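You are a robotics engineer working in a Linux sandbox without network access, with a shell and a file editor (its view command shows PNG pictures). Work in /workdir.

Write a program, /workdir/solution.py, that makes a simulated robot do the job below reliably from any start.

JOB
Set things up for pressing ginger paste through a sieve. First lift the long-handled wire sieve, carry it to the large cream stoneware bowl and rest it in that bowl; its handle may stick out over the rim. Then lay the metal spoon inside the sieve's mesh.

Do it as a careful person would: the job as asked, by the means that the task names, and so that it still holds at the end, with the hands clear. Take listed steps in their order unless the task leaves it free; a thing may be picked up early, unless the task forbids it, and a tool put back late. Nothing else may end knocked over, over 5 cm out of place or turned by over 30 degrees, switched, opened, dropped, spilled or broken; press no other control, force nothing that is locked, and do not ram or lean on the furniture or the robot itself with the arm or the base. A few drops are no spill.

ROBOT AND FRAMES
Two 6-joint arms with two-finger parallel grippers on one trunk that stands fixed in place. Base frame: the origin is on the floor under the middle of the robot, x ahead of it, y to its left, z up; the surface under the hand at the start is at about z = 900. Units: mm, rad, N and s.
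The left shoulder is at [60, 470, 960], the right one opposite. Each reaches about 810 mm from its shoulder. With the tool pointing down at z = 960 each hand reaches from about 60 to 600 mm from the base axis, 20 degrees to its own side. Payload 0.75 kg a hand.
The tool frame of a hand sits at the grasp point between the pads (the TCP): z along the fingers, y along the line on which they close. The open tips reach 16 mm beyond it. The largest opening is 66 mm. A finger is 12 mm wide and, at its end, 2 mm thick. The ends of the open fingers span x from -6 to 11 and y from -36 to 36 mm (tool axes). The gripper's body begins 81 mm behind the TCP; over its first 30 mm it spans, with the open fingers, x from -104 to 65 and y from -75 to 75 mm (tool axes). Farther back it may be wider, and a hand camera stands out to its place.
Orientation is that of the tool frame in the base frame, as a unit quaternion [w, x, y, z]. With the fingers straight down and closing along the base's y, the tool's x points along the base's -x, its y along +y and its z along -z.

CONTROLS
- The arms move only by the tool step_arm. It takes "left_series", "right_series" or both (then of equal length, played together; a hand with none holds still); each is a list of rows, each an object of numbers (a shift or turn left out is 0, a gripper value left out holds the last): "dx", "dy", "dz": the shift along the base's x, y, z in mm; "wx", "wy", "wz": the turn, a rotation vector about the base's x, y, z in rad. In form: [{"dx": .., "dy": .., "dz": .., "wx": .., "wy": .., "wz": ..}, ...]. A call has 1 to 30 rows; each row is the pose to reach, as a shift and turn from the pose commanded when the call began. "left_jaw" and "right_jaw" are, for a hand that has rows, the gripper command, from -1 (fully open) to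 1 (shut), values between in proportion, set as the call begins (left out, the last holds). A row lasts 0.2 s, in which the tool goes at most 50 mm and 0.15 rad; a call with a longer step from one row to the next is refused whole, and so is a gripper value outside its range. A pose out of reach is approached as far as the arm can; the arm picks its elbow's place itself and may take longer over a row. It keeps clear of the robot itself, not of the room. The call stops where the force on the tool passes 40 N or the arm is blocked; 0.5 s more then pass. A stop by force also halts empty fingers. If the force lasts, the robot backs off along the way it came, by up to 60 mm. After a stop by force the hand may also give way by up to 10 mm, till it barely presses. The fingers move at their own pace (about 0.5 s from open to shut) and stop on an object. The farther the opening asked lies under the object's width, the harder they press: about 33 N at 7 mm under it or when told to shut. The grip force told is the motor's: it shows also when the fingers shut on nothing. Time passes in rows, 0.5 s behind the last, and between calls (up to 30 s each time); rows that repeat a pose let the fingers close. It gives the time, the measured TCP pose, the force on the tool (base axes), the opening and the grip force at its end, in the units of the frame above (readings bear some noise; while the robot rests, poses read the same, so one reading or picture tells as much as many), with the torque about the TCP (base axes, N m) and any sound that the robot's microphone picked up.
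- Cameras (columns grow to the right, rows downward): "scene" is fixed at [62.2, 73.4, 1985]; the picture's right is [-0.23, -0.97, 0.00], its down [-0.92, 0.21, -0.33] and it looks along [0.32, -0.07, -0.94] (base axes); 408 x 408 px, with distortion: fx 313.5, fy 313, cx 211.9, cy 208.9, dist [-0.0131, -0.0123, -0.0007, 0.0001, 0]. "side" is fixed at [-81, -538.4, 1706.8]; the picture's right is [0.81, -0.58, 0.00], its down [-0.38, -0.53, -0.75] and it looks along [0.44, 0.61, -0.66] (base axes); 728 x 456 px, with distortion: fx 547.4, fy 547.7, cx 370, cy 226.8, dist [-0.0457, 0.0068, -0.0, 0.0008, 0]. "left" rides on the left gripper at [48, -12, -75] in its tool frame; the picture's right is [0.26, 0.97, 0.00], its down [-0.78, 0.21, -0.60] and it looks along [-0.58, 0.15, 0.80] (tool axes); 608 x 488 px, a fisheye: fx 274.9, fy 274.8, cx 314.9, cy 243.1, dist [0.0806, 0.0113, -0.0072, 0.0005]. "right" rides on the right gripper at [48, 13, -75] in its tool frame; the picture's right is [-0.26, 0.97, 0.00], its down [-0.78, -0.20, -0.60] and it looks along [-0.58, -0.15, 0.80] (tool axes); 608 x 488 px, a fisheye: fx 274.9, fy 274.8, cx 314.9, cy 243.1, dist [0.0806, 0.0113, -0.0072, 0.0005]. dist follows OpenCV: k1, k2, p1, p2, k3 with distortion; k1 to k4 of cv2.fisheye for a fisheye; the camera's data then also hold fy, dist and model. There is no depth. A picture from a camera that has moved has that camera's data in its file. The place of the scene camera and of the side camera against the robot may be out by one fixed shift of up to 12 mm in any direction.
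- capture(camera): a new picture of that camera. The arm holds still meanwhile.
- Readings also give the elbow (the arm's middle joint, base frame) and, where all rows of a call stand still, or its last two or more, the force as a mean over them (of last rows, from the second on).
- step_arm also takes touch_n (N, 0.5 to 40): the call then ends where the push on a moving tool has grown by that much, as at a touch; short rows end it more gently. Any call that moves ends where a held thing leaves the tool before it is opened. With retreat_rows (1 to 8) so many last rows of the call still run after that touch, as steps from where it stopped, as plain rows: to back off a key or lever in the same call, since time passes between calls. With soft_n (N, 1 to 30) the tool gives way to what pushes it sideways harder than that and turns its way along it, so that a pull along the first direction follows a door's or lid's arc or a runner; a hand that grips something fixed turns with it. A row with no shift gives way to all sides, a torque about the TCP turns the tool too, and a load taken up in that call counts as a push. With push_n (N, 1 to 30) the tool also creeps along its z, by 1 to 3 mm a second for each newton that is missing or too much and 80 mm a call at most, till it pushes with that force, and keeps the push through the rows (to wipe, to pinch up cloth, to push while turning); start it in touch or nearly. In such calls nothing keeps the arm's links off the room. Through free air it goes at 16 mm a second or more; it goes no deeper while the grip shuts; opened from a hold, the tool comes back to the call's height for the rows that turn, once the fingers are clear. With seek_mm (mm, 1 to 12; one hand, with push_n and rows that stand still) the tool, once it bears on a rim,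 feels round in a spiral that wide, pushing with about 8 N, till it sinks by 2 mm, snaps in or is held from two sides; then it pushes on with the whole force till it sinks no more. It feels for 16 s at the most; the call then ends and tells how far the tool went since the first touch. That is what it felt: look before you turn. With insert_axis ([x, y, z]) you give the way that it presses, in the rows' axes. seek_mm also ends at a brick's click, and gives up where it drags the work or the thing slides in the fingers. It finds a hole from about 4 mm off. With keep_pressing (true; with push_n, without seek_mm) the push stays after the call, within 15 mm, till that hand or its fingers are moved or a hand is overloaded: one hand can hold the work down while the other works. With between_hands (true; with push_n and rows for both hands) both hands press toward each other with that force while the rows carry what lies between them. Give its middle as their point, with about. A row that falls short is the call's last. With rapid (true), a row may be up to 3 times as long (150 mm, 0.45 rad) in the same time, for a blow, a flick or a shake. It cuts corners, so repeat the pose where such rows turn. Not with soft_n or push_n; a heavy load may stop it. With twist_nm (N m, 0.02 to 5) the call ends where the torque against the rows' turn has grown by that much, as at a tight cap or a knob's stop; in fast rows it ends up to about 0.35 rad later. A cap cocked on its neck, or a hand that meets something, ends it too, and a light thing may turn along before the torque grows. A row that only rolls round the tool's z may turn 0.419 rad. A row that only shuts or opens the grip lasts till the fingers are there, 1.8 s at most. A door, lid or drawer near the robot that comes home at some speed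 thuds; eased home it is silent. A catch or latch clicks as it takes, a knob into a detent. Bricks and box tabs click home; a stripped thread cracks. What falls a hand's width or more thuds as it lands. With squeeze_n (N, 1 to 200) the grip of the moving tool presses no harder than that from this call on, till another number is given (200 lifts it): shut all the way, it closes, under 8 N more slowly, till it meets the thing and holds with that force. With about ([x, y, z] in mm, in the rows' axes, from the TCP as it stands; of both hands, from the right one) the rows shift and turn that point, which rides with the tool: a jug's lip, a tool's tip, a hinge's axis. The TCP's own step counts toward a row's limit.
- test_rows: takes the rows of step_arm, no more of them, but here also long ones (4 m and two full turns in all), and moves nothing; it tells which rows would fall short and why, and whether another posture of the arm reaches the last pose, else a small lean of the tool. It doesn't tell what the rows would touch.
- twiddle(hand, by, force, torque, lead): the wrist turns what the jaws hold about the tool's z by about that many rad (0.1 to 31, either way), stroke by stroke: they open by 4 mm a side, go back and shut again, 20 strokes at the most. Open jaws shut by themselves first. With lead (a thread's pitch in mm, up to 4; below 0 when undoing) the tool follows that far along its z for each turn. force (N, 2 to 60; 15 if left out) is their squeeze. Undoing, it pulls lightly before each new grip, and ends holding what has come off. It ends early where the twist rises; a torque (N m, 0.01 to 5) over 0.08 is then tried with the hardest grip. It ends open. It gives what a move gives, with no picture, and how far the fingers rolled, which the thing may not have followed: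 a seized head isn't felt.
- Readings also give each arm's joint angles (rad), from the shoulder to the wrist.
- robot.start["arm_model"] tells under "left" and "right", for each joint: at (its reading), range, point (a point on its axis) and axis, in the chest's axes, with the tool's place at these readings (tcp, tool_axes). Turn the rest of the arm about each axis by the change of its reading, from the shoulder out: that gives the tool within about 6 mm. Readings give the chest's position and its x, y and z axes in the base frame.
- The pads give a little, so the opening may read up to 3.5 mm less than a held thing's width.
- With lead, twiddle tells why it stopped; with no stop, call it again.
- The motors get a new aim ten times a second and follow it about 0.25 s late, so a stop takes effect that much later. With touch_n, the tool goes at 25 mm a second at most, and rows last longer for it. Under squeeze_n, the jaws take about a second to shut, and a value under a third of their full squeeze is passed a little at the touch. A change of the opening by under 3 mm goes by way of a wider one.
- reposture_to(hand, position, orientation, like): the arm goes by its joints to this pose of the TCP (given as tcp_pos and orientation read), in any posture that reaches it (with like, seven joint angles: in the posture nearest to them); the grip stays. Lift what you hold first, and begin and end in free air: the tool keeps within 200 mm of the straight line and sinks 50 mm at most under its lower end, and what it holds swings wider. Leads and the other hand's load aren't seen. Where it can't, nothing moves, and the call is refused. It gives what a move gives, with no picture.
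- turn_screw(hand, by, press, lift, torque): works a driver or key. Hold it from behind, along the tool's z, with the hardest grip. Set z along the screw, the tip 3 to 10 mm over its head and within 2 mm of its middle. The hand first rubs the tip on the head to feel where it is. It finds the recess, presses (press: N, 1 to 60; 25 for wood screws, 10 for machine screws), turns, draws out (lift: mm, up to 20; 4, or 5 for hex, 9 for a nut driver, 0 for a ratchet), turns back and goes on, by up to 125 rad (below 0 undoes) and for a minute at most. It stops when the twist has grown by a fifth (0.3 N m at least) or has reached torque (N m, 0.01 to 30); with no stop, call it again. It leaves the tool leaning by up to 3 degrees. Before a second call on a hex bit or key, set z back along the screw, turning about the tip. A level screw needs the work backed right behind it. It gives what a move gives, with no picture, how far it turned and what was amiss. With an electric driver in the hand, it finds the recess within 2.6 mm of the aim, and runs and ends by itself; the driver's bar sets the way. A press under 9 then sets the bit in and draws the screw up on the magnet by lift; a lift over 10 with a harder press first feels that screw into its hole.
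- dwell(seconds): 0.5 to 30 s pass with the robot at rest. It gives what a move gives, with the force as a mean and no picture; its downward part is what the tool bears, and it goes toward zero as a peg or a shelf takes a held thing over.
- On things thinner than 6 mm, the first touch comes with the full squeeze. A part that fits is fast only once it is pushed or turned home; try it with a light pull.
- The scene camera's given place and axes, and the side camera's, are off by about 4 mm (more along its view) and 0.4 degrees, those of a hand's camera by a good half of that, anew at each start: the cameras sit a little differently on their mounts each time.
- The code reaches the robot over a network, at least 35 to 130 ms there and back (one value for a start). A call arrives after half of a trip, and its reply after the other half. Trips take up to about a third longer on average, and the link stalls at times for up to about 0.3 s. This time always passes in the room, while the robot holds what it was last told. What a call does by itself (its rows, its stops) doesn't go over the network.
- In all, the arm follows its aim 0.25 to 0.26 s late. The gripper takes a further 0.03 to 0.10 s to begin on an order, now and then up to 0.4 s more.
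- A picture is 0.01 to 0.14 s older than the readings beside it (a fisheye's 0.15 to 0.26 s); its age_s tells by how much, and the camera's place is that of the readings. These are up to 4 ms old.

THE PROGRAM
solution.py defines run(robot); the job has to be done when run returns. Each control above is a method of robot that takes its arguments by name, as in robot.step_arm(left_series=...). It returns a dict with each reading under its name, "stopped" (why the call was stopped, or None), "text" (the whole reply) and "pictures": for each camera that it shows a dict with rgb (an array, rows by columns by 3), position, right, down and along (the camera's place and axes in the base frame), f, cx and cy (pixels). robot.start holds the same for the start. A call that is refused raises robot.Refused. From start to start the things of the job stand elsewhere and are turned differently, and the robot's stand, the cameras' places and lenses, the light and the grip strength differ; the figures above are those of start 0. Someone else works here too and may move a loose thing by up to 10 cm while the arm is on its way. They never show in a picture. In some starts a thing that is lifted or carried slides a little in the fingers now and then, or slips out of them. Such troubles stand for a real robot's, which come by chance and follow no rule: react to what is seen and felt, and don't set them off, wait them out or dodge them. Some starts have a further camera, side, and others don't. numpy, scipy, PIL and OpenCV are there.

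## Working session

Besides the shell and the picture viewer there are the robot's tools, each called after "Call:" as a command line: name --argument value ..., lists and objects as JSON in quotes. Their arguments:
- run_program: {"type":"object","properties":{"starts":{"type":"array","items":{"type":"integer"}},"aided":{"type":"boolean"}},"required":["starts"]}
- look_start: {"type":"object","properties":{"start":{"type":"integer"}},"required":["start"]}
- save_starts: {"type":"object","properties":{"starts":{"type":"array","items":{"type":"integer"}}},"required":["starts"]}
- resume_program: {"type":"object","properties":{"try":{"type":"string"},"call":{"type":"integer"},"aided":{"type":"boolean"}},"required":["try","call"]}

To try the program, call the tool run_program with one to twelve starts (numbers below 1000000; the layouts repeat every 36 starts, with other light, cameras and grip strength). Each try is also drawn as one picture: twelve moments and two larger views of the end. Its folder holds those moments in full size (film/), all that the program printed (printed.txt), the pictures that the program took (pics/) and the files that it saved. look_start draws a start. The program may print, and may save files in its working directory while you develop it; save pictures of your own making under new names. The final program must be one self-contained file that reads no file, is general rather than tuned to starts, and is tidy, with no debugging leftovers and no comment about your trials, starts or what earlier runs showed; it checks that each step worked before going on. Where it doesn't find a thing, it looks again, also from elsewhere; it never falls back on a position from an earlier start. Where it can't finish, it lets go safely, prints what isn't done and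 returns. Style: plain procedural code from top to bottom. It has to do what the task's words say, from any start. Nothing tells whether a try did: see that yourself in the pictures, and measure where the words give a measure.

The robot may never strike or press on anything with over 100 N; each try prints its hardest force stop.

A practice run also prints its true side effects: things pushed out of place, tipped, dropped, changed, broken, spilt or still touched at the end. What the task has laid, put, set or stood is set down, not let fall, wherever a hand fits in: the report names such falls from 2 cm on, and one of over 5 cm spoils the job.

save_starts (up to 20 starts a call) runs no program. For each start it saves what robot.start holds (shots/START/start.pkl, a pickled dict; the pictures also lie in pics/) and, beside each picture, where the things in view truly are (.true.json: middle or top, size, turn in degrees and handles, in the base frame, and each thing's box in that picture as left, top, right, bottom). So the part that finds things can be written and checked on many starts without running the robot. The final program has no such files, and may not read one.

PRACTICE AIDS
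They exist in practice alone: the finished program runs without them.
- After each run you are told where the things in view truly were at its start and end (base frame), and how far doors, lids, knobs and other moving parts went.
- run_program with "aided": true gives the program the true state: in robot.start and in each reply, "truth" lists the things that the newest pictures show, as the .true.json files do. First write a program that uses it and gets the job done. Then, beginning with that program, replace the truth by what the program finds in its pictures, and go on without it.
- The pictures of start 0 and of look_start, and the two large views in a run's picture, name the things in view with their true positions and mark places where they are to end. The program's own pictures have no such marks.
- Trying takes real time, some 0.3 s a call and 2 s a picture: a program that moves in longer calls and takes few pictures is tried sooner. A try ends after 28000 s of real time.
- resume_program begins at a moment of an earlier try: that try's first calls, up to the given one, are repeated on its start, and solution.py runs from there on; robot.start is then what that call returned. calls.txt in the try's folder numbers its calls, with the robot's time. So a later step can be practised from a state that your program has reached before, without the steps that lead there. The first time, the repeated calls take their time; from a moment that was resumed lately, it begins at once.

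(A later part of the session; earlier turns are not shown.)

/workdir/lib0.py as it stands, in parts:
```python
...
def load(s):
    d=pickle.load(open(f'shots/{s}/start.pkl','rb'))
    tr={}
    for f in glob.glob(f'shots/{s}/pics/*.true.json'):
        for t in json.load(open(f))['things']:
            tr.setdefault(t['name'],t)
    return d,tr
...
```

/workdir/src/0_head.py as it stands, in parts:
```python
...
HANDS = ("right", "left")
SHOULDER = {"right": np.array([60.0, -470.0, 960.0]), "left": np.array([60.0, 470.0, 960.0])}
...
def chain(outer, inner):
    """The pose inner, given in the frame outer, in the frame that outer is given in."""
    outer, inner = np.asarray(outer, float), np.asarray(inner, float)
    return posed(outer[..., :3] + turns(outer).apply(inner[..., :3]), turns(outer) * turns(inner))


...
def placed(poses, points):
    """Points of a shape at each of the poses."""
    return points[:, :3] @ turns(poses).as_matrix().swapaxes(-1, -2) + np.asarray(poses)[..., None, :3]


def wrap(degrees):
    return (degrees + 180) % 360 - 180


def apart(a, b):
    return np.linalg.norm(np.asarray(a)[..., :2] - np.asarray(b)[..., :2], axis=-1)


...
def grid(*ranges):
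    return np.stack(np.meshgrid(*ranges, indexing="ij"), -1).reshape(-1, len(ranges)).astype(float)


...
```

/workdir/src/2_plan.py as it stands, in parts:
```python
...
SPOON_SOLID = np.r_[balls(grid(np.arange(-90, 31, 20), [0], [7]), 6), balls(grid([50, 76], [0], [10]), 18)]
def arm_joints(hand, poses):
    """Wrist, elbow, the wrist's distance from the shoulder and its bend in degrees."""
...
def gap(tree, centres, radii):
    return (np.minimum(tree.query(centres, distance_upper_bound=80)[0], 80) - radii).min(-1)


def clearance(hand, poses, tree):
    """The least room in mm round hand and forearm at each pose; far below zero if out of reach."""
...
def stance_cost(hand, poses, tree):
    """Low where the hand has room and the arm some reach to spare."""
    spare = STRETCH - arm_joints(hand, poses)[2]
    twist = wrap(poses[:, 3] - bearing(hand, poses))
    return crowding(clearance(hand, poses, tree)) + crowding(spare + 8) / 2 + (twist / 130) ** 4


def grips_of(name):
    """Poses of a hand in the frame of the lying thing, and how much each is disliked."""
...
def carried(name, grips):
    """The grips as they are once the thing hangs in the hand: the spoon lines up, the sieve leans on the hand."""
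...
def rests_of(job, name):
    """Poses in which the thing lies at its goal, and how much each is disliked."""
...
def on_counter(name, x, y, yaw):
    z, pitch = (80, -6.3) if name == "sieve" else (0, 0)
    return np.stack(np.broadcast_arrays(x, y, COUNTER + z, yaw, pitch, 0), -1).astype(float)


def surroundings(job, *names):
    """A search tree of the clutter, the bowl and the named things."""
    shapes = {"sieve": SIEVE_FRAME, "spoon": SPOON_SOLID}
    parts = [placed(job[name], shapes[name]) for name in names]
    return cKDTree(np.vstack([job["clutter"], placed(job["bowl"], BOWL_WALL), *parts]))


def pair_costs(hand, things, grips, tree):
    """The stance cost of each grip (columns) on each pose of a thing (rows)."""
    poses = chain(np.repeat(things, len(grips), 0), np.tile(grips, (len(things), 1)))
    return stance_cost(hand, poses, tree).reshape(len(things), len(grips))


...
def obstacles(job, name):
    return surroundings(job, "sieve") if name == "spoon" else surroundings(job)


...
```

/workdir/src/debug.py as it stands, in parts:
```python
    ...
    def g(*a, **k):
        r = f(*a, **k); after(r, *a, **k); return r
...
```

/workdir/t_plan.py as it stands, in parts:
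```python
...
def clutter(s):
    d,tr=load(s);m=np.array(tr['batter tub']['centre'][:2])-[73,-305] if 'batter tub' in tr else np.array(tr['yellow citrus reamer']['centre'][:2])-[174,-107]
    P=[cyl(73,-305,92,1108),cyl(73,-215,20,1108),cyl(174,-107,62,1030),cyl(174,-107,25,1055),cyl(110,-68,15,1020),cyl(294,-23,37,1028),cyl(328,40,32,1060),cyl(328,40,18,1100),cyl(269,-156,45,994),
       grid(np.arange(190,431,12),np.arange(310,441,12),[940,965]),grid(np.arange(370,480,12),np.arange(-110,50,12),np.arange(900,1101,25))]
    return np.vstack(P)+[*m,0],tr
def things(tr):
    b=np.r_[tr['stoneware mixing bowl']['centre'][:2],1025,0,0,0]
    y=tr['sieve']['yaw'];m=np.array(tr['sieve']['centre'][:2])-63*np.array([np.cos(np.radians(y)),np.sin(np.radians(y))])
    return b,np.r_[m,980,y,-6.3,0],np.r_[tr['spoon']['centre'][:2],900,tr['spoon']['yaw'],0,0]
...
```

```bash
cd /workdir; cat t_plan2.py; cat ed.py; cat lg.sh; cat dl.py
```

```text
from t_plan import *
from multiprocessing import Pool
def one(s):
    C,tr=clutter(s);b,sv,sp=things(tr);t0=time.time()
    job=dict(clutter=C,bowl=b,sieve=sv,spoon=sp);out=['%2d D=%.0f'%(s,apart(b,SHOULDER['right']))]
    job['ground']=np.array([chain(sv,[-60,0,0,0,0,0])[:2],chain(sv,[150,0,0,0,0,0])[:2],b[:2],sp[:2]])
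    for name in('sieve','spoon'):
        for k in range(3):
            c,hand,g,via=plan_move(job,name)
            tree=surroundings(job,'sieve') if name=='spoon' else surroundings(job)
            room=clearance(hand,chain(job[name],g)[None],tree)[0]
            G=g.copy();G[3]=np.round(G[3]/180)*180
            if via is None:
                _,rest=plan_rest(job,name,hand,G);h=chain(rest,G)
                out.append('   %s %.1f %s s%.0f y%.0f t%.0f room %.0f -> rest %s hand %s room %.0f'%(name,c,hand,g[0],g[3],g[4],room,(chain(invert(job['sieve']),rest) if name=='spoon' else rest)[3:6],h[2:],clearance(hand,h[None],tree)[0]))
                job[name]=rest
                if name=='sieve': job[name][2]=995.5;job[name][4]=15.4
                break
            out.append('   %s %.1f %s s%.0f y%.0f t%.0f room %.0f -> VIA %s'%(name,c,hand,g[0],g[3],g[4],room,via[[0,1,3]]));job[name]=via
    out[0]+=' %.1fs'%(time.time()-t0)
    return '\n'.join(out)
for l in Pool(2).map(one,eval(sys.argv[1])): print(l)
def sub(f,a,b):
    f='/workdir/src/'+f+'.py';s=open(f).read(); assert s.count(a)==1,(f,a,s.count(a)); open(f,'w').write(s.replace(a,b))
def cut(f,a,b,new):
    f='/workdir/src/'+f+'.py';s=open(f).read(); i=s.index(a); j=s.index(b,i) if b else len(s); open(f,'w').write(s[:i]+new+s[j:])
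#!/bin/sh
# compact logs of a run batch
for d in runs/$1*; do echo "== $d"; grep -v "^SURVEY bowl\|^lookout.*room [1-9][0-9]\|^pick_up True\|^let go\|^lay_in True" $d/log.txt | sed 's/ F\[[^]]*\]//; s/^sight \([a-z]*\) \([0-9.]*\) \[[^]]*\]/  see \1 \2/' | cut -c1-170; done
import sys,time,re,json,glob,os
exec(''.join(open(f'/workdir/src/{n}.py').read() for n in('0_head','1_vision','1b_find','2_plan')))
from lib0 import load,tile,save,loadpic
cv2.setNumThreads(1)
np.set_printoptions(suppress=True,precision=1,linewidth=190)
MOUNT={'right':([48,13,-75],[-0.26,0.97,0],[-0.58,-0.15,0.80]),'left':([48,-12,-75],[0.26,0.97,0],[-0.58,0.15,0.80])}
def cam_hand(c,hand):
    p,r,a=[np.array(v,float) for v in MOUNT[hand]]
    R=Rot.align_vectors([c['right'],c['along']],[r,a])[0]
    return posed(c['position']-R.apply(p),R*TOOL_DOWN)
def prep(c,hand=None,width=40,weight=1):
    if hand: c['mask']=past_fingers(c,cam_hand(c,hand),width)
    else: c['mask']=np.ones(c['rgb'].shape[:2],np.uint8)
    c['mask'][[0,-1]]=0;c['mask'][:,[0,-1]]=0;c['weight']=weight
    c['field']=feature_field(c['rgb'],c['mask']);return c
def draw(c,items,sc=1,mask=True):
    im=c['rgb'].copy()
    if mask and 'mask' in c: im[(cv2.dilate(c['mask'],np.ones((3,3)))-c['mask'])>0]=(0,160,255)
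    im=cv2.resize(im,None,fx=sc,fy=sc,interpolation=cv2.INTER_CUBIC if sc>1 else cv2.INTER_AREA).copy()
    for model,pose in items:
        if pose is None: continue
        u,v=project(c,placed(pose,model))
        for a,b,w in zip(u,v,model[:,6]+model[:,7] if model.shape[1]>6 else np.ones(len(u))): cv2.circle(im,(int((a+.5)*sc),int((b+.5)*sc)),1,(0,255,0) if w>0 else (255,0,0),-1)
    return im
def label(im,t):
    cv2.putText(im,t,(4,16),0,0.5,(0,0,0),3);cv2.putText(im,t,(4,16),0,0.5,(255,255,0),1);return im
```

```bash
cd /workdir && cat t_plan.py; python - <<'E'
s=open('t_plan2.py').read()
s=s.replace("job=dict(clutter=C,bowl=b,sieve=sv,spoon=sp)","job=dict(clutter=C,bowl=b,sieve=sv,spoon=sp,setbacks=0)")
s=s.replace("G=g.copy();G[3]=np.round(G[3]/180)*180","G=carried(name,g)")
s=s.replace("job[name][2]=995.5;job[name][4]=15.4","job[name][2]=997;job[name][4]=17")
open('t_plan2.py','w').write(s)
E
OMP_NUM_THREADS=1 python t_plan2.py "range(36)"
```

```text
import sys,time
from dl import *
from lib0 import load
np.set_printoptions(suppress=True,precision=0,linewidth=190)
def cyl(x,y,r,top): return np.vstack([ring(q,z=z,count=max(6,int(q/1.5)))+[x,y,0] for z in np.arange(top,899,-12) for q in ([r] if z<top else np.arange(r,0,-12))])
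def clutter(s):
    d,tr=load(s);m=np.array(tr['batter tub']['centre'][:2])-[73,-305] if 'batter tub' in tr else np.array(tr['yellow citrus reamer']['centre'][:2])-[174,-107]
    P=[cyl(73,-305,92,1108),cyl(73,-215,20,1108),cyl(174,-107,62,1030),cyl(174,-107,25,1055),cyl(110,-68,15,1020),cyl(294,-23,37,1028),cyl(328,40,32,1060),cyl(328,40,18,1100),cyl(269,-156,45,994),
       grid(np.arange(190,431,12),np.arange(310,441,12),[940,965]),grid(np.arange(370,480,12),np.arange(-110,50,12),np.arange(900,1101,25))]
    return np.vstack(P)+[*m,0],tr
def things(tr):
    b=np.r_[tr['stoneware mixing bowl']['centre'][:2],1025,0,0,0]
    y=tr['sieve']['yaw'];m=np.array(tr['sieve']['centre'][:2])-63*np.array([np.cos(np.radians(y)),np.sin(np.radians(y))])
    return b,np.r_[m,980,y,-6.3,0],np.r_[tr['spoon']['centre'][:2],900,tr['spoon']['yaw'],0,0]
if __name__=='__main__':
  for s in range(36):
    C,tr=clutter(s);b,sv,sp=things(tr)
    tree=cKDTree(np.vstack([C,placed(b,BOWL_WALL)]))
    out='%2d'%s
    for hand in HANDS:
        G=grid([118],[0],[0],[0,180],np.arange(-20,52,4),[0])
        r=clearance(hand,chain(sv,G),tree)
        out+=' | '+hand[0]+' sieve '+''.join(' %d:[%d,%d]'%(f,G[(r>12)&(G[:,3]==f),4].min(),G[(r>12)&(G[:,3]==f),4].max()) for f in(0,180) if ((r>12)&(G[:,3]==f)).any())
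    print(out)
    for hand in HANDS:
        G=grid([-80,-60,-40,-20,0,15],[0],[15],np.r_[np.arange(-30,31,10),180+np.arange(-30,31,10)],np.arange(-8,49,4),[0])
        r=clearance(hand,chain(sp,G),tree);i=np.argmax(np.minimum(r,30)-abs(wrap(2*G[:,3]))*.05)
        print('      spoon',hand,'n',(r>12).sum(),'fwd',((r>12)&(G[:,3]<90)).sum(),'best %.0f'%r[i],G[i])
 0 D=685 6.5s
   sieve 0.6 right s116 y180 t19 room 33 -> rest [-115.   17.    0.] hand [1029.   65.   28.    0.] room 21
   spoon 4.8 right s10 y0 t40 room 28 -> VIA [466. -81. -33.]
   spoon 1.9 left s0 y0 t40 room 21 -> rest [150. -28.  11.] hand [999.  28.  -2.   0.] room 24
 1 D=638 2.8s
   sieve 0.6 right s116 y180 t22 room 34 -> rest [-120.   17.    0.] hand [1029.   60.   28.   -0.] room 21
   spoon 4.0 right s-12 y180 t32 room 24 -> rest [-20. -28.  -6.] hand [982.  42.  44.  -0.] room 18
 2 D=707 6.1s
   sieve 0.6 right s116 y180 t22 room 34 -> rest [-125.   17.    0.] hand [1029.   55.   28.   -0.] room 21
   spoon 11.6 right s10 y0 t24 room 29 -> VIA [ 425. -106.  -72.]
   spoon 8.1 left s0 y0 t36 room 2 -> rest [150. -20.  10.] hand [998.  20.   2.  -0.] room 32
 3 D=871 3.2s
   sieve 2.7 right s116 y180 t22 room 34 -> VIA [ 462.   -1. -179.]
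   sieve 0.6 left s116 y180 t22 room 38 -> rest [160.  17.   0.] hand [1029.  -20.   28.   -0.] room 21
   spoon 2.0 left s0 y-20 t44 room 24 -> rest [180. -28.   0.] hand [1000.  -20.   -1.    0.] room 30
 4 D=661 3.0s
   sieve 0.6 right s116 y180 t22 room 34 -> rest [-120.   17.    0.] hand [1029.   60.   28.   -0.] room 21
   spoon 3.8 right s-12 y180 t36 room 29 -> rest [ 10. -28.   3.] hand [981.  69.  47.  -0.] room 15
 5 D=638 2.9s
   sieve 0.6 right s116 y180 t22 room 34 -> rest [-120.   17.    0.] hand [1029.   60.   28.   -0.] room 21
   spoon 3.2 right s-12 y180 t32 room 30 -> rest [-20. -28.  -6.] hand [982.  42.  44.  -0.] room 18
 6 D=626 3.2s
   sieve 0.6 right s116 y180 t22 room 34 -> rest [-130.   17.    0.] hand [1029.   50.   28.   -0.] room 21
   spoon 5.1 right s10 y-10 t44 room 20 -> rest [150. -12.  27.] hand [994.   4.  16.  17.] room 15
 7 D=657 3.1s
   sieve 0.6 right s116 y180 t22 room 34 -> rest [-115.   17.    0.] hand [1029.   65.   28.    0.] room 21
   spoon 5.0 right s-12 y170 t32 room 24 -> rest [-20. -28.  -6.] hand [982.  47.  44.   0.] room 18
 8 D=685 6.4s
   sieve 0.6 right s116 y180 t22 room 34 -> rest [-115.   17.    0.] hand [1029.   65.   28.    0.] room 21
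   spoon 6.1 right s10 y-10 t32 room 24 -> VIA [402. -93. -58.]
   spoon 1.4 left s10 y0 t32 room 21 -> rest [150. -28.  11.] hand [992.  28. -10.   0.] room 32
 9 D=596 2.8s
   sieve 0.6 right s116 y180 t22 room 34 -> rest [-125.   17.    0.] hand [1029.   55.   28.   -0.] room 21
   spoon 2.5 right s10 y180 t24 room 32 -> rest [ 40. -12.  11.] hand [995.  94.  23.   0.] room 18
10 D=725 6.2s
   sieve 0.6 right s116 y180 t22 room 34 -> rest [-120.   17.    0.] hand [1029.   60.   28.   -0.] room 21
   spoon 4.8 right s10 y0 t16 room 26 -> VIA [386. -76. -70.]
   spoon 0.9 left s10 y-10 t32 room 30 -> rest [150. -28.  11.] hand [992.  23. -10.  -0.] room 32
11 D=679 3.4s
   sieve 0.6 right s116 y180 t22 room 34 -> rest [-120.   17.    0.] hand [1029.   60.   28.   -0.] room 21
   spoon 12.7 right s-12 y0 t36 room 29 -> rest [-140.  -20.  -49.] hand [1001.  126.   -2.  -30.] room 1
12 D=684 6.5s
   sieve 0.6 right s116 y180 t22 room 34 -> rest [-120.   17.    0.] hand [1029.   60.   28.   -0.] room 21
   spoon 3.9 right s10 y180 t40 room 28 -> VIA [ 351. -104.  -90.]
   spoon 1.1 left s10 y0 t32 room 24 -> rest [150. -28.  11.] hand [992.  23. -10.  -0.] room 32
13 D=659 3.1s
   sieve 0.6 right s116 y180 t22 room 34 -> rest [-115.   17.    0.] hand [1029.   65.   28.    0.] room 21
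   spoon 4.7 right s-12 y200 t36 room 29 -> rest [-10. -28.  -3.] hand [981.  56.  47.   0.] room 15
14 D=707 3.1s
   sieve 0.6 right s116 y180 t22 room 34 -> rest [-125.   17.    0.] hand [1029.   55.   28.   -0.] room 21
   spoon 34.6 right s-30 y10 t48 room 17 -> rest [150. -12.  45.] hand [1010.   -5.   14.   33.] room 0
15 D=714 3.4s
   sieve 0.6 right s116 y180 t22 room 34 -> rest [-120.   17.    0.] hand [1029.   60.   28.   -0.] room 21
   spoon 26.5 left s20 y160 t44 room -3 -> rest [-50. -12. -13.] hand [995.  11.  45.   0.] room -1
16 D=638 3.4s
   sieve 0.6 right s116 y180 t22 room 34 -> rest [-120.   17.    0.] hand [1029.   60.   28.   -0.] room 21
   spoon 5.0 right s10 y-10 t48 room 17 -> rest [150. -12.  27.] hand [994.  13.  19.  17.] room 12
17 D=596 2.8s
   sieve 0.6 right s116 y180 t22 room 34 -> rest [-125.   17.    0.] hand [1029.   55.   28.   -0.] room 21
   spoon 3.0 right s-12 y170 t24 room 26 -> rest [ 20. -28.   6.] hand [982.  73.  36.  -0.] room 22
18 D=717 5.9s
   sieve 0.6 right s116 y180 t22 room 34 -> rest [-120.   17.    0.] hand [1029.   60.   28.   -0.] room 21
   spoon 6.3 right s0 y0 t24 room 26 -> VIA [ 407. -103.  -79.]
   spoon 1.7 left s0 y0 t36 room 18 -> rest [160. -28.   8.] hand [1000.   35.   -8.    0.] room 28
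19 D=730 2.9s
   sieve 0.7 right s116 y180 t22 room 34 -> rest [-115.   17.    0.] hand [1029.   65.   28.    0.] room 21
   spoon 1.9 left s10 y20 t40 room 26 -> rest [160. -28.   8.] hand [993.  40.  -4.   0.] room 30
20 D=638 2.8s
   sieve 0.6 right s116 y180 t22 room 34 -> rest [-120.   17.    0.] hand [1029.   60.   28.   -0.] room 21
   spoon 4.2 right s-12 y170 t32 room 24 -> rest [-20. -28.  -6.] hand [982.  42.  44.  -0.] room 18
21 D=596 2.9s
   sieve 0.6 right s116 y180 t22 room 34 -> rest [-125.   17.    0.] hand [1029.   55.   28.   -0.] room 21
   spoon 2.6 right s-12 y180 t24 room 32 -> rest [ 20. -28.   6.] hand [982.  73.  36.  -0.] room 22
22 D=725 3.5s
   sieve 0.6 right s116 y180 t22 room 34 -> rest [-120.   17.    0.] hand [1029.   60.   28.   -0.] room 21
   spoon 22.5 left s20 y160 t48 room 3 -> rest [-30. -12.  -8.] hand [996.  31.  45.   0.] room -2
23 D=611 3.1s
   sieve 0.6 right s116 y180 t22 room 34 -> rest [-120.   17.    0.] hand [1029.   60.   28.   -0.] room 21
   spoon 3.0 right s10 y0 t36 room 29 -> rest [140. -12.  30.] hand [995.   6.  10.  17.] room 17
24 D=725 6.2s
   sieve 0.6 right s116 y180 t22 room 34 -> rest [-120.   17.    0.] hand [1029.   60.   28.   -0.] room 21
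   spoon 4.1 right s10 y0 t24 room 26 -> VIA [380. -85. -64.]
   spoon 1.1 left s10 y-10 t32 room 22 -> rest [150. -28.  11.] hand [992.  23. -10.  -0.] room 32
25 D=647 3.6s
   sieve 0.6 right s116 y180 t22 room 34 -> rest [-120.   17.    0.] hand [1029.   60.   28.   -0.] room 21
   spoon 5.6 right s-12 y0 t48 room 17 -> rest [160. -12.  24.] hand [1005.   24.   18.   17.] room 13
26 D=674 3.3s
   sieve 0.6 right s116 y180 t22 room 34 -> rest [-125.   17.    0.] hand [1029.   55.   28.   -0.] room 21
   spoon 11.4 right s-12 y0 t48 room 17 -> rest [160. -20.  43.] hand [1002.    6.    6.   29.] room 3
27 D=638 3.4s
   sieve 0.6 right s116 y180 t22 room 34 -> rest [-120.   17.    0.] hand [1029.   60.   28.   -0.] room 21
   spoon 5.0 right s10 y-10 t48 room 17 -> rest [150. -12.  27.] hand [994.  13.  19.  17.] room 12
28 D=793 3.5s
   sieve 2.7 right s116 y180 t22 room 34 -> VIA [477. -15. 175.]
   sieve 0.5 left s116 y180 t22 room 38 -> rest [145.  17.   0.] hand [1029.  -35.   28.   -0.] room 21
   spoon 16.9 left s20 y40 t36 room -2 -> rest [-180.  -28.   -0.] hand [986. -35.  -9.   0.] room 38
29 D=702 6.1s
   sieve 0.6 right s116 y180 t22 room 34 -> rest [-120.   17.    0.] hand [1029.   60.   28.   -0.] room 21
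   spoon 5.0 right s10 y10 t36 room 29 -> VIA [ 438. -100.  -51.]
   spoon 1.8 left s0 y0 t36 room 21 -> rest [160. -28.   8.] hand [1000.   35.   -8.    0.] room 28
30 D=627 3.1s
   sieve 0.6 right s116 y180 t22 room 34 -> rest [-120.   17.    0.] hand [1029.   60.   28.   -0.] room 21
   spoon 3.4 right s-12 y190 t24 room 32 -> rest [ 20. -28.   6.] hand [982.  78.  36.   0.] room 22
31 D=638 2.8s
   sieve 0.6 right s116 y180 t22 room 34 -> rest [-120.   17.    0.] hand [1029.   60.   28.   -0.] room 21
   spoon 4.8 right s-12 y170 t32 room 24 -> rest [-20. -28.  -6.] hand [982.  42.  44.  -0.] room 18
32 D=691 6.4s
   sieve 0.6 right s116 y180 t22 room 34 -> rest [-115.   17.    0.] hand [1029.   65.   28.    0.] room 21
   spoon 3.1 right s10 y180 t16 room 34 -> VIA [385. -94. -68.]
   spoon 0.8 left s10 y0 t32 room 30 -> rest [150. -28.  11.] hand [992.  28. -10.   0.] room 32
33 D=713 6.4s
   sieve 0.6 right s116 y180 t22 room 34 -> rest [-115.   17.    0.] hand [1029.   65.   28.    0.] room 21
   spoon 2.8 right s10 y180 t16 room 34 -> VIA [370. -56. -71.]
   spoon 0.5 left s10 y0 t24 room 31 -> rest [150. -28.  11.] hand [992.  28. -18.  -0.] room 34
34 D=629 3.1s
   sieve 0.6 right s116 y180 t22 room 34 -> rest [-120.   17.    0.] hand [1029.   60.   28.   -0.] room 21
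   spoon 3.0 right s-12 y180 t32 room 30 -> rest [ 20. -28.   6.] hand [982.  78.  44.   0.] room 18
35 D=806 3.0s
   sieve 2.8 right s116 y180 t22 room 34 -> VIA [416. -42. 158.]
   sieve 0.5 left s116 y180 t22 room 38 -> rest [150.  17.   0.] hand [1029.  -30.   28.    0.] room 21
   spoon 2.0 left s0 y-20 t44 room 24 -> rest [-180.  -28.   -0.] hand [1000.  -30.   -1.   -0.] room 30
```

View /workdir/start0/pics/000_side.png

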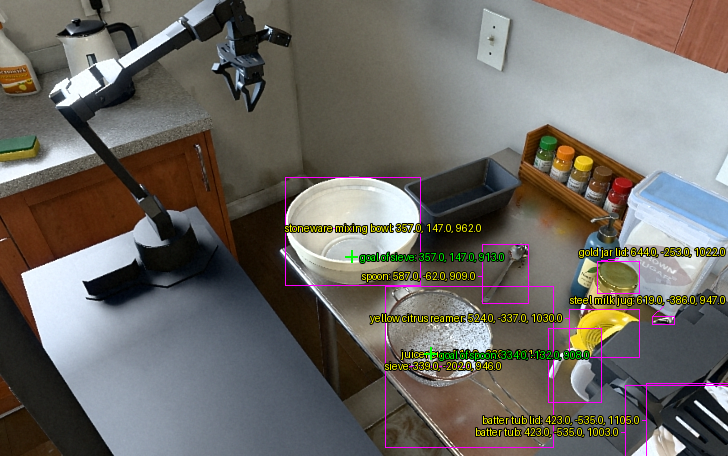

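```bash
cd /workdir && cat > t_m.py <<'E'
from t_plan import *
for s in eval(sys.argv[1]):
    C,tr=clutter(s);b,sv,sp=things(tr)
    job=dict(clutter=C,bowl=b,sieve=sv,spoon=sp,setbacks=0)
    job['ground']=np.array([chain(sv,[-60,0,0,0,0,0])[:2],chain(sv,[150,0,0,0,0,0])[:2],b[:2],sp[:2]])
    job['sieve']=np.r_[b[:2],997,-120,17,0]
    tree=obstacles(job,'spoon')
    print(s,'bowl',b[:2],'sieve',sv[:2],'spoon',sp[[0,1,3]],'dR %.0f dL %.0f'%(apart(sp,SHOULDER['right']),apart(sp,SHOULDER['left'])))
    for hand in HANDS:
        for x in (-85,-70,-50,-30,-12,0,20,63):
            G=grid([x],[0],[16],np.arange(-180,180,10),np.arange(-8,65,4),[-28,-14,0,14,28])
            G=G[np.abs(wrap(2*G[:,3]))<=80]
            P=chain(sp,G);r=clearance(hand,P,tree);c=stance_cost(hand,P,tree)+(wrap(2*G[:,3])/48)**2+(G[:,5]/16)**2
            i=c.argmin()
            if c[i]<60: print('    ',hand,x,'cost %.1f'%c[i],'room %.0f'%r[i],G[i,3:],'span %.0f'%arm_joints(hand,P[i][None])[2][0])
E
OMP_NUM_THREADS=1 python t_m.py "[2,11,14,15,22,26,28]"
```

```text
2 bowl [450. 120.] sieve [ 400. -117.] spoon [ 569. -116.   63.] dR 620 dL 776
     right -85 cost 3.8 room 20 [-10.  -8. -28.] span 558
     right -70 cost 3.5 room 9 [-10.  -4. -14.] span 576
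     right -50 cost 1.9 room 16 [-10.   4. -14.] span 568
     right -30 cost 1.1 room 24 [  0.   8. -14.] span 567
     right -12 cost 0.9 room 17 [ 0. 20.  0.] span 569
     right 0 cost 0.5 room 22 [ 0. 24.  0.] span 567
     right 20 cost 0.2 room 29 [ 0. 32.  0.] span 560
     right 63 cost 0.3 room 24 [ 0. 44.  0.] span 563
11 bowl [406. 114.] sieve [ 400. -167.] spoon [ 580. -130.    0.] dR 621 dL 794
     right -85 cost 0.1 room 34 [ 0. 12.  0.] span 542
     right -70 cost 0.1 room 34 [ 0. 16.  0.] span 542
     right -50 cost 0.1 room 33 [ 0. 20.  0.] span 546
     right -30 cost 0.1 room 32 [ 0. 24.  0.] span 549
     right -12 cost 0.1 room 31 [ 0. 28.  0.] span 552
     right 0 cost 0.1 room 30 [ 0. 32.  0.] span 550
     right 20 cost 0.2 room 29 [ 0. 36.  0.] span 555
     right 63 cost 0.4 room 24 [ 0. 44.  0.] span 568
     left -85 cost 45.9 room -11 [-40.  64.   0.] span 570
     left -70 cost 42.2 room -11 [-40.  64.   0.] span 578
14 bowl [450. 120.] sieve [ 400. -117.] spoon [642. -52.   5.] dR 717 dL 782
     right -85 cost 1.2 room 23 [10. 36. 14.] span 533
     right -70 cost 1.2 room 24 [10. 32. 14.] span 557
     right -50 cost 1.1 room 22 [20. 44.  0.] span 549
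     right -30 cost 1.0 room 17 [10. 48.  0.] span 563
     right -12 cost 1.3 room 17 [10. 48.  0.] span 577
     right 0 cost 1.9 room 17 [20. 48.  0.] span 578
     right 20 cost 3.8 room 10 [20. 52.  0.] span 585
15 bowl [408. 153.] sieve [ 400. -117.] spoon [646.  28. 155.] dR 769 dL 734
     right 20 cost 58.2 room -13 [-140.   64.   14.] span 586
     right 63 cost 14.2 room 1 [-140.   52.   28.] span 582
     left 0 cost 46.1 room -11 [140.  52.  14.] span 582
     left 20 cost 14.6 room -3 [160.  44.   0.] span 586
     left 63 cost 24.2 room -7 [170.  32. -14.] span 582
22 bowl [400. 170.] sieve [350. -67.] spoon [641.   9. 163.] dR 753 dL 742
     right -12 cost 56.6 room -13 [-150.   64.   14.] span 584
     right 0 cost 22.6 room -5 [-160.   56.   28.] span 582
     right 20 cost 8.3 room 7 [-140.   52.   14.] span 587
     right 63 cost 4.1 room 13 [-150.   48.   14.] span 579
     left -12 cost 46.1 room -11 [-180.   60.  -28.] span 579
     left 0 cost 37.8 room -10 [-180.   52.  -14.] span 587
     left 20 cost 8.5 room 3 [160.  48. -14.] span 585
     left 63 cost 6.1 room 5 [170.  32. -14.] span 585
26 bowl [427.  95.] sieve [ 400. -167.] spoon [ 580. -130.    0.] dR 621 dL 794
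     right -85 cost 0.2 room 29 [0. 4. 0.] span 563
     right -70 cost 0.2 room 29 [ 0. 12.  0.] span 553
     right -50 cost 0.1 room 34 [ 0. 16.  0.] span 556
     right -30 cost 0.1 room 32 [ 0. 24.  0.] span 549
     right -12 cost 0.1 room 31 [ 0. 28.  0.] span 552
     right 0 cost 0.1 room 30 [ 0. 32.  0.] span 550
     right 20 cost 0.2 room 29 [ 0. 36.  0.] span 555
     right 63 cost 0.4 room 24 [ 0. 44.  0.] span 568
     left -85 cost 40.6 room -10 [-30.  64.   0.] span 583
28 bowl [450. 220.] sieve [400. -17.] spoon [635.  99. -87.] dR 809 dL 684
     left -85 cost 36.8 room -10 [ 0. 48.  0.] span 586
     left -50 cost 39.2 room -10 [40. 24. 14.] span 582
     left -30 cost 39.9 room -10 [40. 32.  0.] span 580
     left -12 cost 30.4 room -8 [10. 20. 28.] span 582
     left 0 cost 16.8 room -2 [20. 24. 28.] span 585
     left 20 cost 13.0 room 3 [40. 36. 28.] span 587
     left 63 cost 13.9 room 0 [30. 44. 28.] span 583
```

```bash
cd /workdir && cat > t_m2.py <<'E'
from t_plan import *
for s in eval(sys.argv[1]):
    C,tr=clutter(s);b,sv,sp=things(tr)
    job=dict(clutter=C,bowl=b,sieve=sv,spoon=sp,setbacks=0)
    job['ground']=np.array([chain(sv,[-60,0,0,0,0,0])[:2],chain(sv,[150,0,0,0,0,0])[:2],b[:2],sp[:2]])
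    job['sieve']=np.r_[b[:2],997,-120,17,0];name='spoon'
    tree=obstacles(job,'spoon')
    print(s,'bowl',b[:2],'sieve',sv[:2],'spoon',sp[[0,1,3]])
    grips,dislike=grips_of(name);rests,rc=rests_of(job,name)
    g=grid(np.arange(340,560,20),np.arange(-260,60,20),np.arange(-180,180,15))
    places=on_counter(name,*g.T)
    places=places[gap(surroundings(job,'sieve'),placed(places,SPOON_SOLID),SPOON_SOLID[:,3])>18]
    for hand in HANDS:
        fin=(pair_costs(hand,rests,carried(name,grips),tree)+rc[:,None]).min(0)+np.maximum(-12-grips[:,0],0)+dislike
        good=np.argsort(fin)[:30]
        c=pair_costs(hand,places,grips[good],tree)+fin[good]
        o=np.argsort(c.min(1))
        print('  ',hand,'finish %.1f'%fin.min(),grips[fin.argmin()])
        for i in o[[0,5,20,60]]: print('       %.1f'%c[i].min(),places[i,[0,1,3]],grips[good[c[i].argmin()]], 'xmin %.0f'%placed(places[i],SPOON_SOLID)[:,0].min())
E
OMP_NUM_THREADS=1 python t_m2.py "[2,11,14,26]"
```

```text
2 bowl [450. 120.] sieve [ 400. -117.] spoon [ 569. -116.   63.]
   right finish 11.1 [ 20.   0.  16. 180.  44.   0.]
       11.4 [ 500.  -40. -135.] [ 20.   0.  16. 180.  44.   0.] xmin 446
       11.4 [ 540.  -40. -135.] [ 20.   0.  16. 180.  44.   0.] xmin 486
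       11.4 [ 420. -120. -150.] [ 20.   0.  16. 180.  44.   0.] xmin 354
       11.4 [ 520.  -60. -120.] [ 20.   0.  16. 180.  44.   0.] xmin 482
   left finish 0.4 [ 10.   0.  16. 180.   0.   0.]
       1.2 [ 340. -140.  -45.] [ 0.  0. 16.  0. 40.  0.] xmin 276
       1.6 [ 340. -160.  -45.] [ 0.  0. 16.  0. 44.  0.] xmin 276
       2.8 [ 380. -120.  -45.] [10.  0. 16.  0. 44.  0.] xmin 316
       7.2 [420. -60.   0.] [ 0.  0. 16.  0. 44.  0.] xmin 330
11 bowl [406. 114.] sieve [ 400. -167.] spoon [ 580. -130.    0.]
   right finish 6.8 [-12.   0.  16. 180.  44.   0.]
       7.1 [ 460.  -60. -135.] [-12.   0.  16. 180.  44.   0.] xmin 406
       7.1 [ 540. -140. -150.] [-12.   0.  16. 180.  44.   0.] xmin 474
       7.1 [ 540. -120. -135.] [-12.   0.  16. 180.  44.   0.] xmin 486
       7.1 [ 440. -260. -135.] [-12.   0.  16. 180.  44.   0.] xmin 386
   left finish 0.4 [10.  0. 16.  0. 24.  0.]
       2.0 [ 340. -120.  -30.] [10.  0. 16.  0. 44.  0.] xmin 262
       3.4 [ 360. -100.  -15.] [10.  0. 16.  0. 44.  0.] xmin 273
       6.6 [ 340. -140. -105.] [10.  0. 16.  0. 44.  0.] xmin 320
       17.6 [ 400. -100.  -90.] [10.  0. 16.  0. 36.  0.] xmin 400
14 bowl [450. 120.] sieve [ 400. -117.] spoon [642. -52.   5.]
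   right finish 11.1 [ 20.   0.  16. 180.  44.   0.]
       11.4 [ 500.  -40. -135.] [ 20.   0.  16. 180.  44.   0.] xmin 446
       11.4 [ 540.  -40. -135.] [ 20.   0.  16. 180.  44.   0.] xmin 486
       11.4 [ 420. -120. -150.] [ 20.   0.  16. 180.  44.   0.] xmin 354
       11.4 [ 520.  -60. -120.] [ 20.   0.  16. 180.  44.   0.] xmin 482
   left finish 0.4 [ 10.   0.  16. 180.   0.   0.]
       1.2 [ 340. -140.  -45.] [ 0.  0. 16.  0. 40.  0.] xmin 276
       1.6 [ 340. -160.  -45.] [ 0.  0. 16.  0. 44.  0.] xmin 276
       2.8 [ 380. -120.  -45.] [10.  0. 16.  0. 44.  0.] xmin 316
       7.2 [420. -60.   0.] [ 0.  0. 16.  0. 44.  0.] xmin 330
26 bowl [427.  95.] sieve [ 400. -167.] spoon [ 580. -130.    0.]
   right finish 4.9 [-12.   0.  16. 180.  40.   0.]
       5.1 [ 420. -100. -135.] [-12.   0.  16. 180.  40.   0.] xmin 366
       5.1 [ 480. -100. -135.] [-12.   0.  16. 180.  40.   0.] xmin 426
       5.1 [ 500. -140. -150.] [-12.   0.  16. 180.  40.   0.] xmin 434
       5.1 [ 400. -140. -150.] [-12.   0.  16. 180.  40.   0.] xmin 334
   left finish 0.4 [ 10.   0.  16. 180.   0.   0.]
       2.1 [ 340. -160.  -45.] [10.  0. 16.  0. 44.  0.] xmin 276
       3.9 [ 360. -120.  -30.] [10.  0. 16.  0. 40.  0.] xmin 282
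       10.6 [ 360. -120.  -60.] [10.  0. 16.  0. 44.  0.] xmin 315
       51.5 [340. -80. -75.] [20.  0. 16.  0. 32.  0.] xmin 317
```

```bash
cd /workdir && python - <<'E'
from lib0 import load
import numpy as np
d,tr=load(0)
m=d['arm_model']['right']
print(m.keys() if hasattr(m,'keys') else type(m))
for k,v in m.items():
    if k=='joints':
        for j in v: print(j)
    else: print(k,v)
E
cat summary.txt | cut -c1-200 | head -40
```

```text
dict_keys(['at', 'range', 'point', 'axis', 'slides', 'tcp', 'tool_axes'])
at [-0.00175, -0.33545, 0.0, 1.58424, -0.00087, 1.90101, -0.00314]
range [[-3.05433, 3.05433], [-1.81514, 1.22173], [0.0, 0.0], [0.03491, 3.10669], [-3.05433, 3.05433], [-1.8326, 2.19911], [-3.05433, 3.05433]]
point [[60.0, -470.0, -48.1], [60.0, -470.0, 0.0], [60.0, -470.0, 0.0], [17.5, -469.9, 302.9], [207.2, -470.2, 366.2], [302.0, -470.4, 397.9], [301.2, -470.5, 293.1]]
axis [[0.0, 0.0, 1.0], [0.0017, 1.0, 0.0], [0.0, 0.0, 0.0], [0.0017, 1.0, 0.0], [0.9486, -0.0016, 0.3166], [0.002, 1.0, -0.0008], [-0.0082, -0.0008, -1.0]]
slides [False, False, False, False, False, False, False]
tcp [300.5, -470.6, 198.1]
tool_axes [[-1.0, -0.0005, 0.0074], [-0.0005, 1.0, -0.0008], [-0.0074, -0.0008, -1.0]]
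0 ['scene', 'right', 'left', 'side'] [  62.2   73.4 1985. ] (408, 408, 3) 313.5 [300.3, 470.3, 1157.6] [300.6, -470.5, 1158.0] [-0.0, 0.1, 960.2]
     sieve [339.0, -202.0, 946.0] [347.0, 170.0, 93.0] -87.0 0 [900.0, 993.0] [[344.0, -310.0, 961.0]]
     stonew [357.0, 147.0, 962.0] [260.0, 256.0, 125.0] -174.0 0 [900.0, 1025.0] None
     spoon [587.0, -62.0, 909.0] [189.0, 39.0, 18.0] 19.0 0 [900.0, 918.0] [[562.0, -71.0, 908.0]]
1 ['scene', 'right', 'left', 'side'] [ 411.4  -71.2 2026.8] (408, 408, 3) 509.0 [300.3, 470.4, 1158.4] [276.5, -221.7, 1212.3] [-0.0, 0.1, 959.7]
     sieve [350.0, -230.0, 946.0] [347.0, 170.0, 93.0] -90.0 0 [900.0, 993.0] [[350.0, -338.0, 961.0]]
     stonew [400.0, 70.0, 962.0] [260.0, 256.0, 125.0] -90.0 0 [900.0, 1025.0] None
     spoon [579.0, -81.0, 909.0] [189.0, 39.0, 18.0] -94.0 0 [900.0, 918.0] [[581.0, -55.0, 908.0]]
2 ['scene', 'right', 'left', 'side'] [ 353.7   76.4 2044.2] (408, 408, 3) 556.6 [300.5, 469.9, 1158.2] [300.0, -470.0, 1158.4] [-0.0, -0.1, 959.9]
     sieve [400.0, -180.0, 946.0] [347.0, 170.0, 93.0] -90.0 0 [900.0, 993.0] [[400.0, -288.0, 961.0]]
     stonew [450.0, 120.0, 962.0] [260.0, 256.0, 125.0] -90.0 0 [900.0, 1025.0] None
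     spoon [569.0, -116.0, 909.0] [189.0, 39.0, 18.0] 63.0 0 [900.0, 918.0] [[557.0, -140.0, 908.0]]
3 ['scene', 'right', 'left', 'side'] [ 601.4 -338.2 1996.9] (408, 408, 3) 419.8 [278.6, 219.0, 1212.6] [300.6, -470.3, 1158.5] [-0.1, -0.0, 959.9]
     sieve [450.0, -30.0, 946.0] [347.0, 170.0, 93.0] -90.0 0 [900.0, 993.0] [[450.0, -138.0, 961.0]]
     stonew [450.0, 309.0, 962.0] [260.0, 256.0, 125.0] -83.0 0 [900.0, 1025.0] None
     spoon [630.0, 70.0, 909.0] [189.0, 39.0, 18.0] 0.0 0 [900.0, 918.0] [[604.0, 70.0, 908.0]]
4 ['scene', 'right', 'left', 'side'] [ 451.9  154.9 2023.6] (408, 408, 3) 487.0 [299.7, 469.8, 1158.3] [262.9, -237.8, 1212.8] [0.2, 0.1, 960.0]
     sieve [350.0, -230.0, 946.0] [347.0, 170.0, 93.0] -90.0 0 [900.0, 993.0] [[350.0, -338.0, 961.0]]
     stonew [367.0, 115.0, 962.0] [260.0, 256.0, 125.0] 172.0 0 [900.0, 1025.0] None
     spoon [515.0, -140.0, 909.0] [189.0, 39.0, 18.0] -74.0 0 [900.0, 918.0] [[508.0, -115.0, 908.0]]
5 ['scene', 'right', 'left', 'side'] [ 490.6  132.1 2018.9] (408, 408, 3) 529.9 [300.4, 469.6, 1158.0] [282.5, -213.3, 1212.5] [0.2, 0.1, 960.1]
     sieve [350.0, -230.0, 946.0] [347.0, 170.0, 93.0] -90.0 0 [900.0, 993.0] [[350.0, -338.0, 961.0]]
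     stonew [400.0, 70.0, 962.0] [260.0, 256.0, 125.0] -90.0 0 [900.0, 1025.0] None
     spoon [582.0, -112.0, 909.0] [189.0, 39.0, 18.0] 180.0 0 [900.0, 918.0] [[608.0, -112.0, 908.0]]
6 ['scene', 'right', 'left', 'side'] [ 336.3  194.4 2034.4] (408, 408, 3) 556.6 [300.2, 469.8, 1158.0] [264.4, -236.1, 1212.7] [-0.1, 0.1, 960.0]
     sieve [400.0, -280.0, 946.0] [347.0, 170.0, 93.0] -90.0 0 [900.0, 993.0] [[400.0, -388.0, 961.0]]
     stonew [450.0, 20.0, 962.0] [260.0, 256.0, 125.0] -90.0 0 [900.0, 1025.0] None
     spoon [647.0, -118.0, 909.0] [189.0, 39.0, 18.0] 85.0 0 [900.0, 918.0] [[645.0, -144.0, 908.0]]
7 ['scene', 'right', 'left', 'side'] [ 490.3  185.9 2011.6] (408, 408, 3) 470.1 [300.6, 469.7, 1158.2] [297.5, -192.6, 1212.2] [-0.0, 0.1, 960.1]
     sieve [350.0, -230.0, 946.0] [347.0, 170.0, 93.0] -90.0 0 [900.0, 993.0] [[350.0, -338.0, 961.0]]
     stonew [360.0, 114.0, 962.0] [260.0, 256.0, 125.0] -86.0 0 [900.0, 1025.0] None
     spoon [585.0, -90.0, 909.0] [189.0, 39.0, 18.0] -75.0 0 [900.0, 918.0] [[578.0, -65.0, 908.0]]
8 ['scene', 'right', 'left', 'side'] [ 316.3  101.6 2027.6] (408, 408, 3) 486.3 [300.0, 470.5, 1158.3] [293.0, -200.9, 1212.7] [-0.0, 0.1, 960.0]
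     sieve [350.0, -230.0, 946.0] [347.0, 170.0, 93.0] -90.0 0 [900.0, 993.0] [[350.0, -338.0, 961.0]]
     stonew [375.0, 138.0, 962.0] [260.0, 256.0, 125.0] 83.0 0 [900.0, 1025.0] None
     spoon [592.0, -68.0, 909.0] [189.0, 39.0, 18.0] 78.0 0 [900.0, 918.0] [[587.0, -94.0, 908.0]]
9 ['scene', 'right', 'left', 'side'] [ 470.7  257.6 2014.6] (408, 408, 3) 530.1 [300.4, 470.1, 1158.1] [277.9, -313.0, 1237.8] [-0.2, -0.0, 959.9]
     sieve [350.0, -280.0, 946.0] [347.0, 170.0, 93.0] -90.0 0 [900.0, 993.0] [[350.0, -388.0, 961.0]]
     stonew [400.0, 20.0, 962.0] [260.0, 256.0, 125.0] -90.0 0 [900.0, 1025.0] None
     spoon [588.0, -164.0, 909.0] [189.0, 39.0, 18.0] 179.0 0 [900.0, 918.0] [[614.0, -165.0, 908.0]]
```

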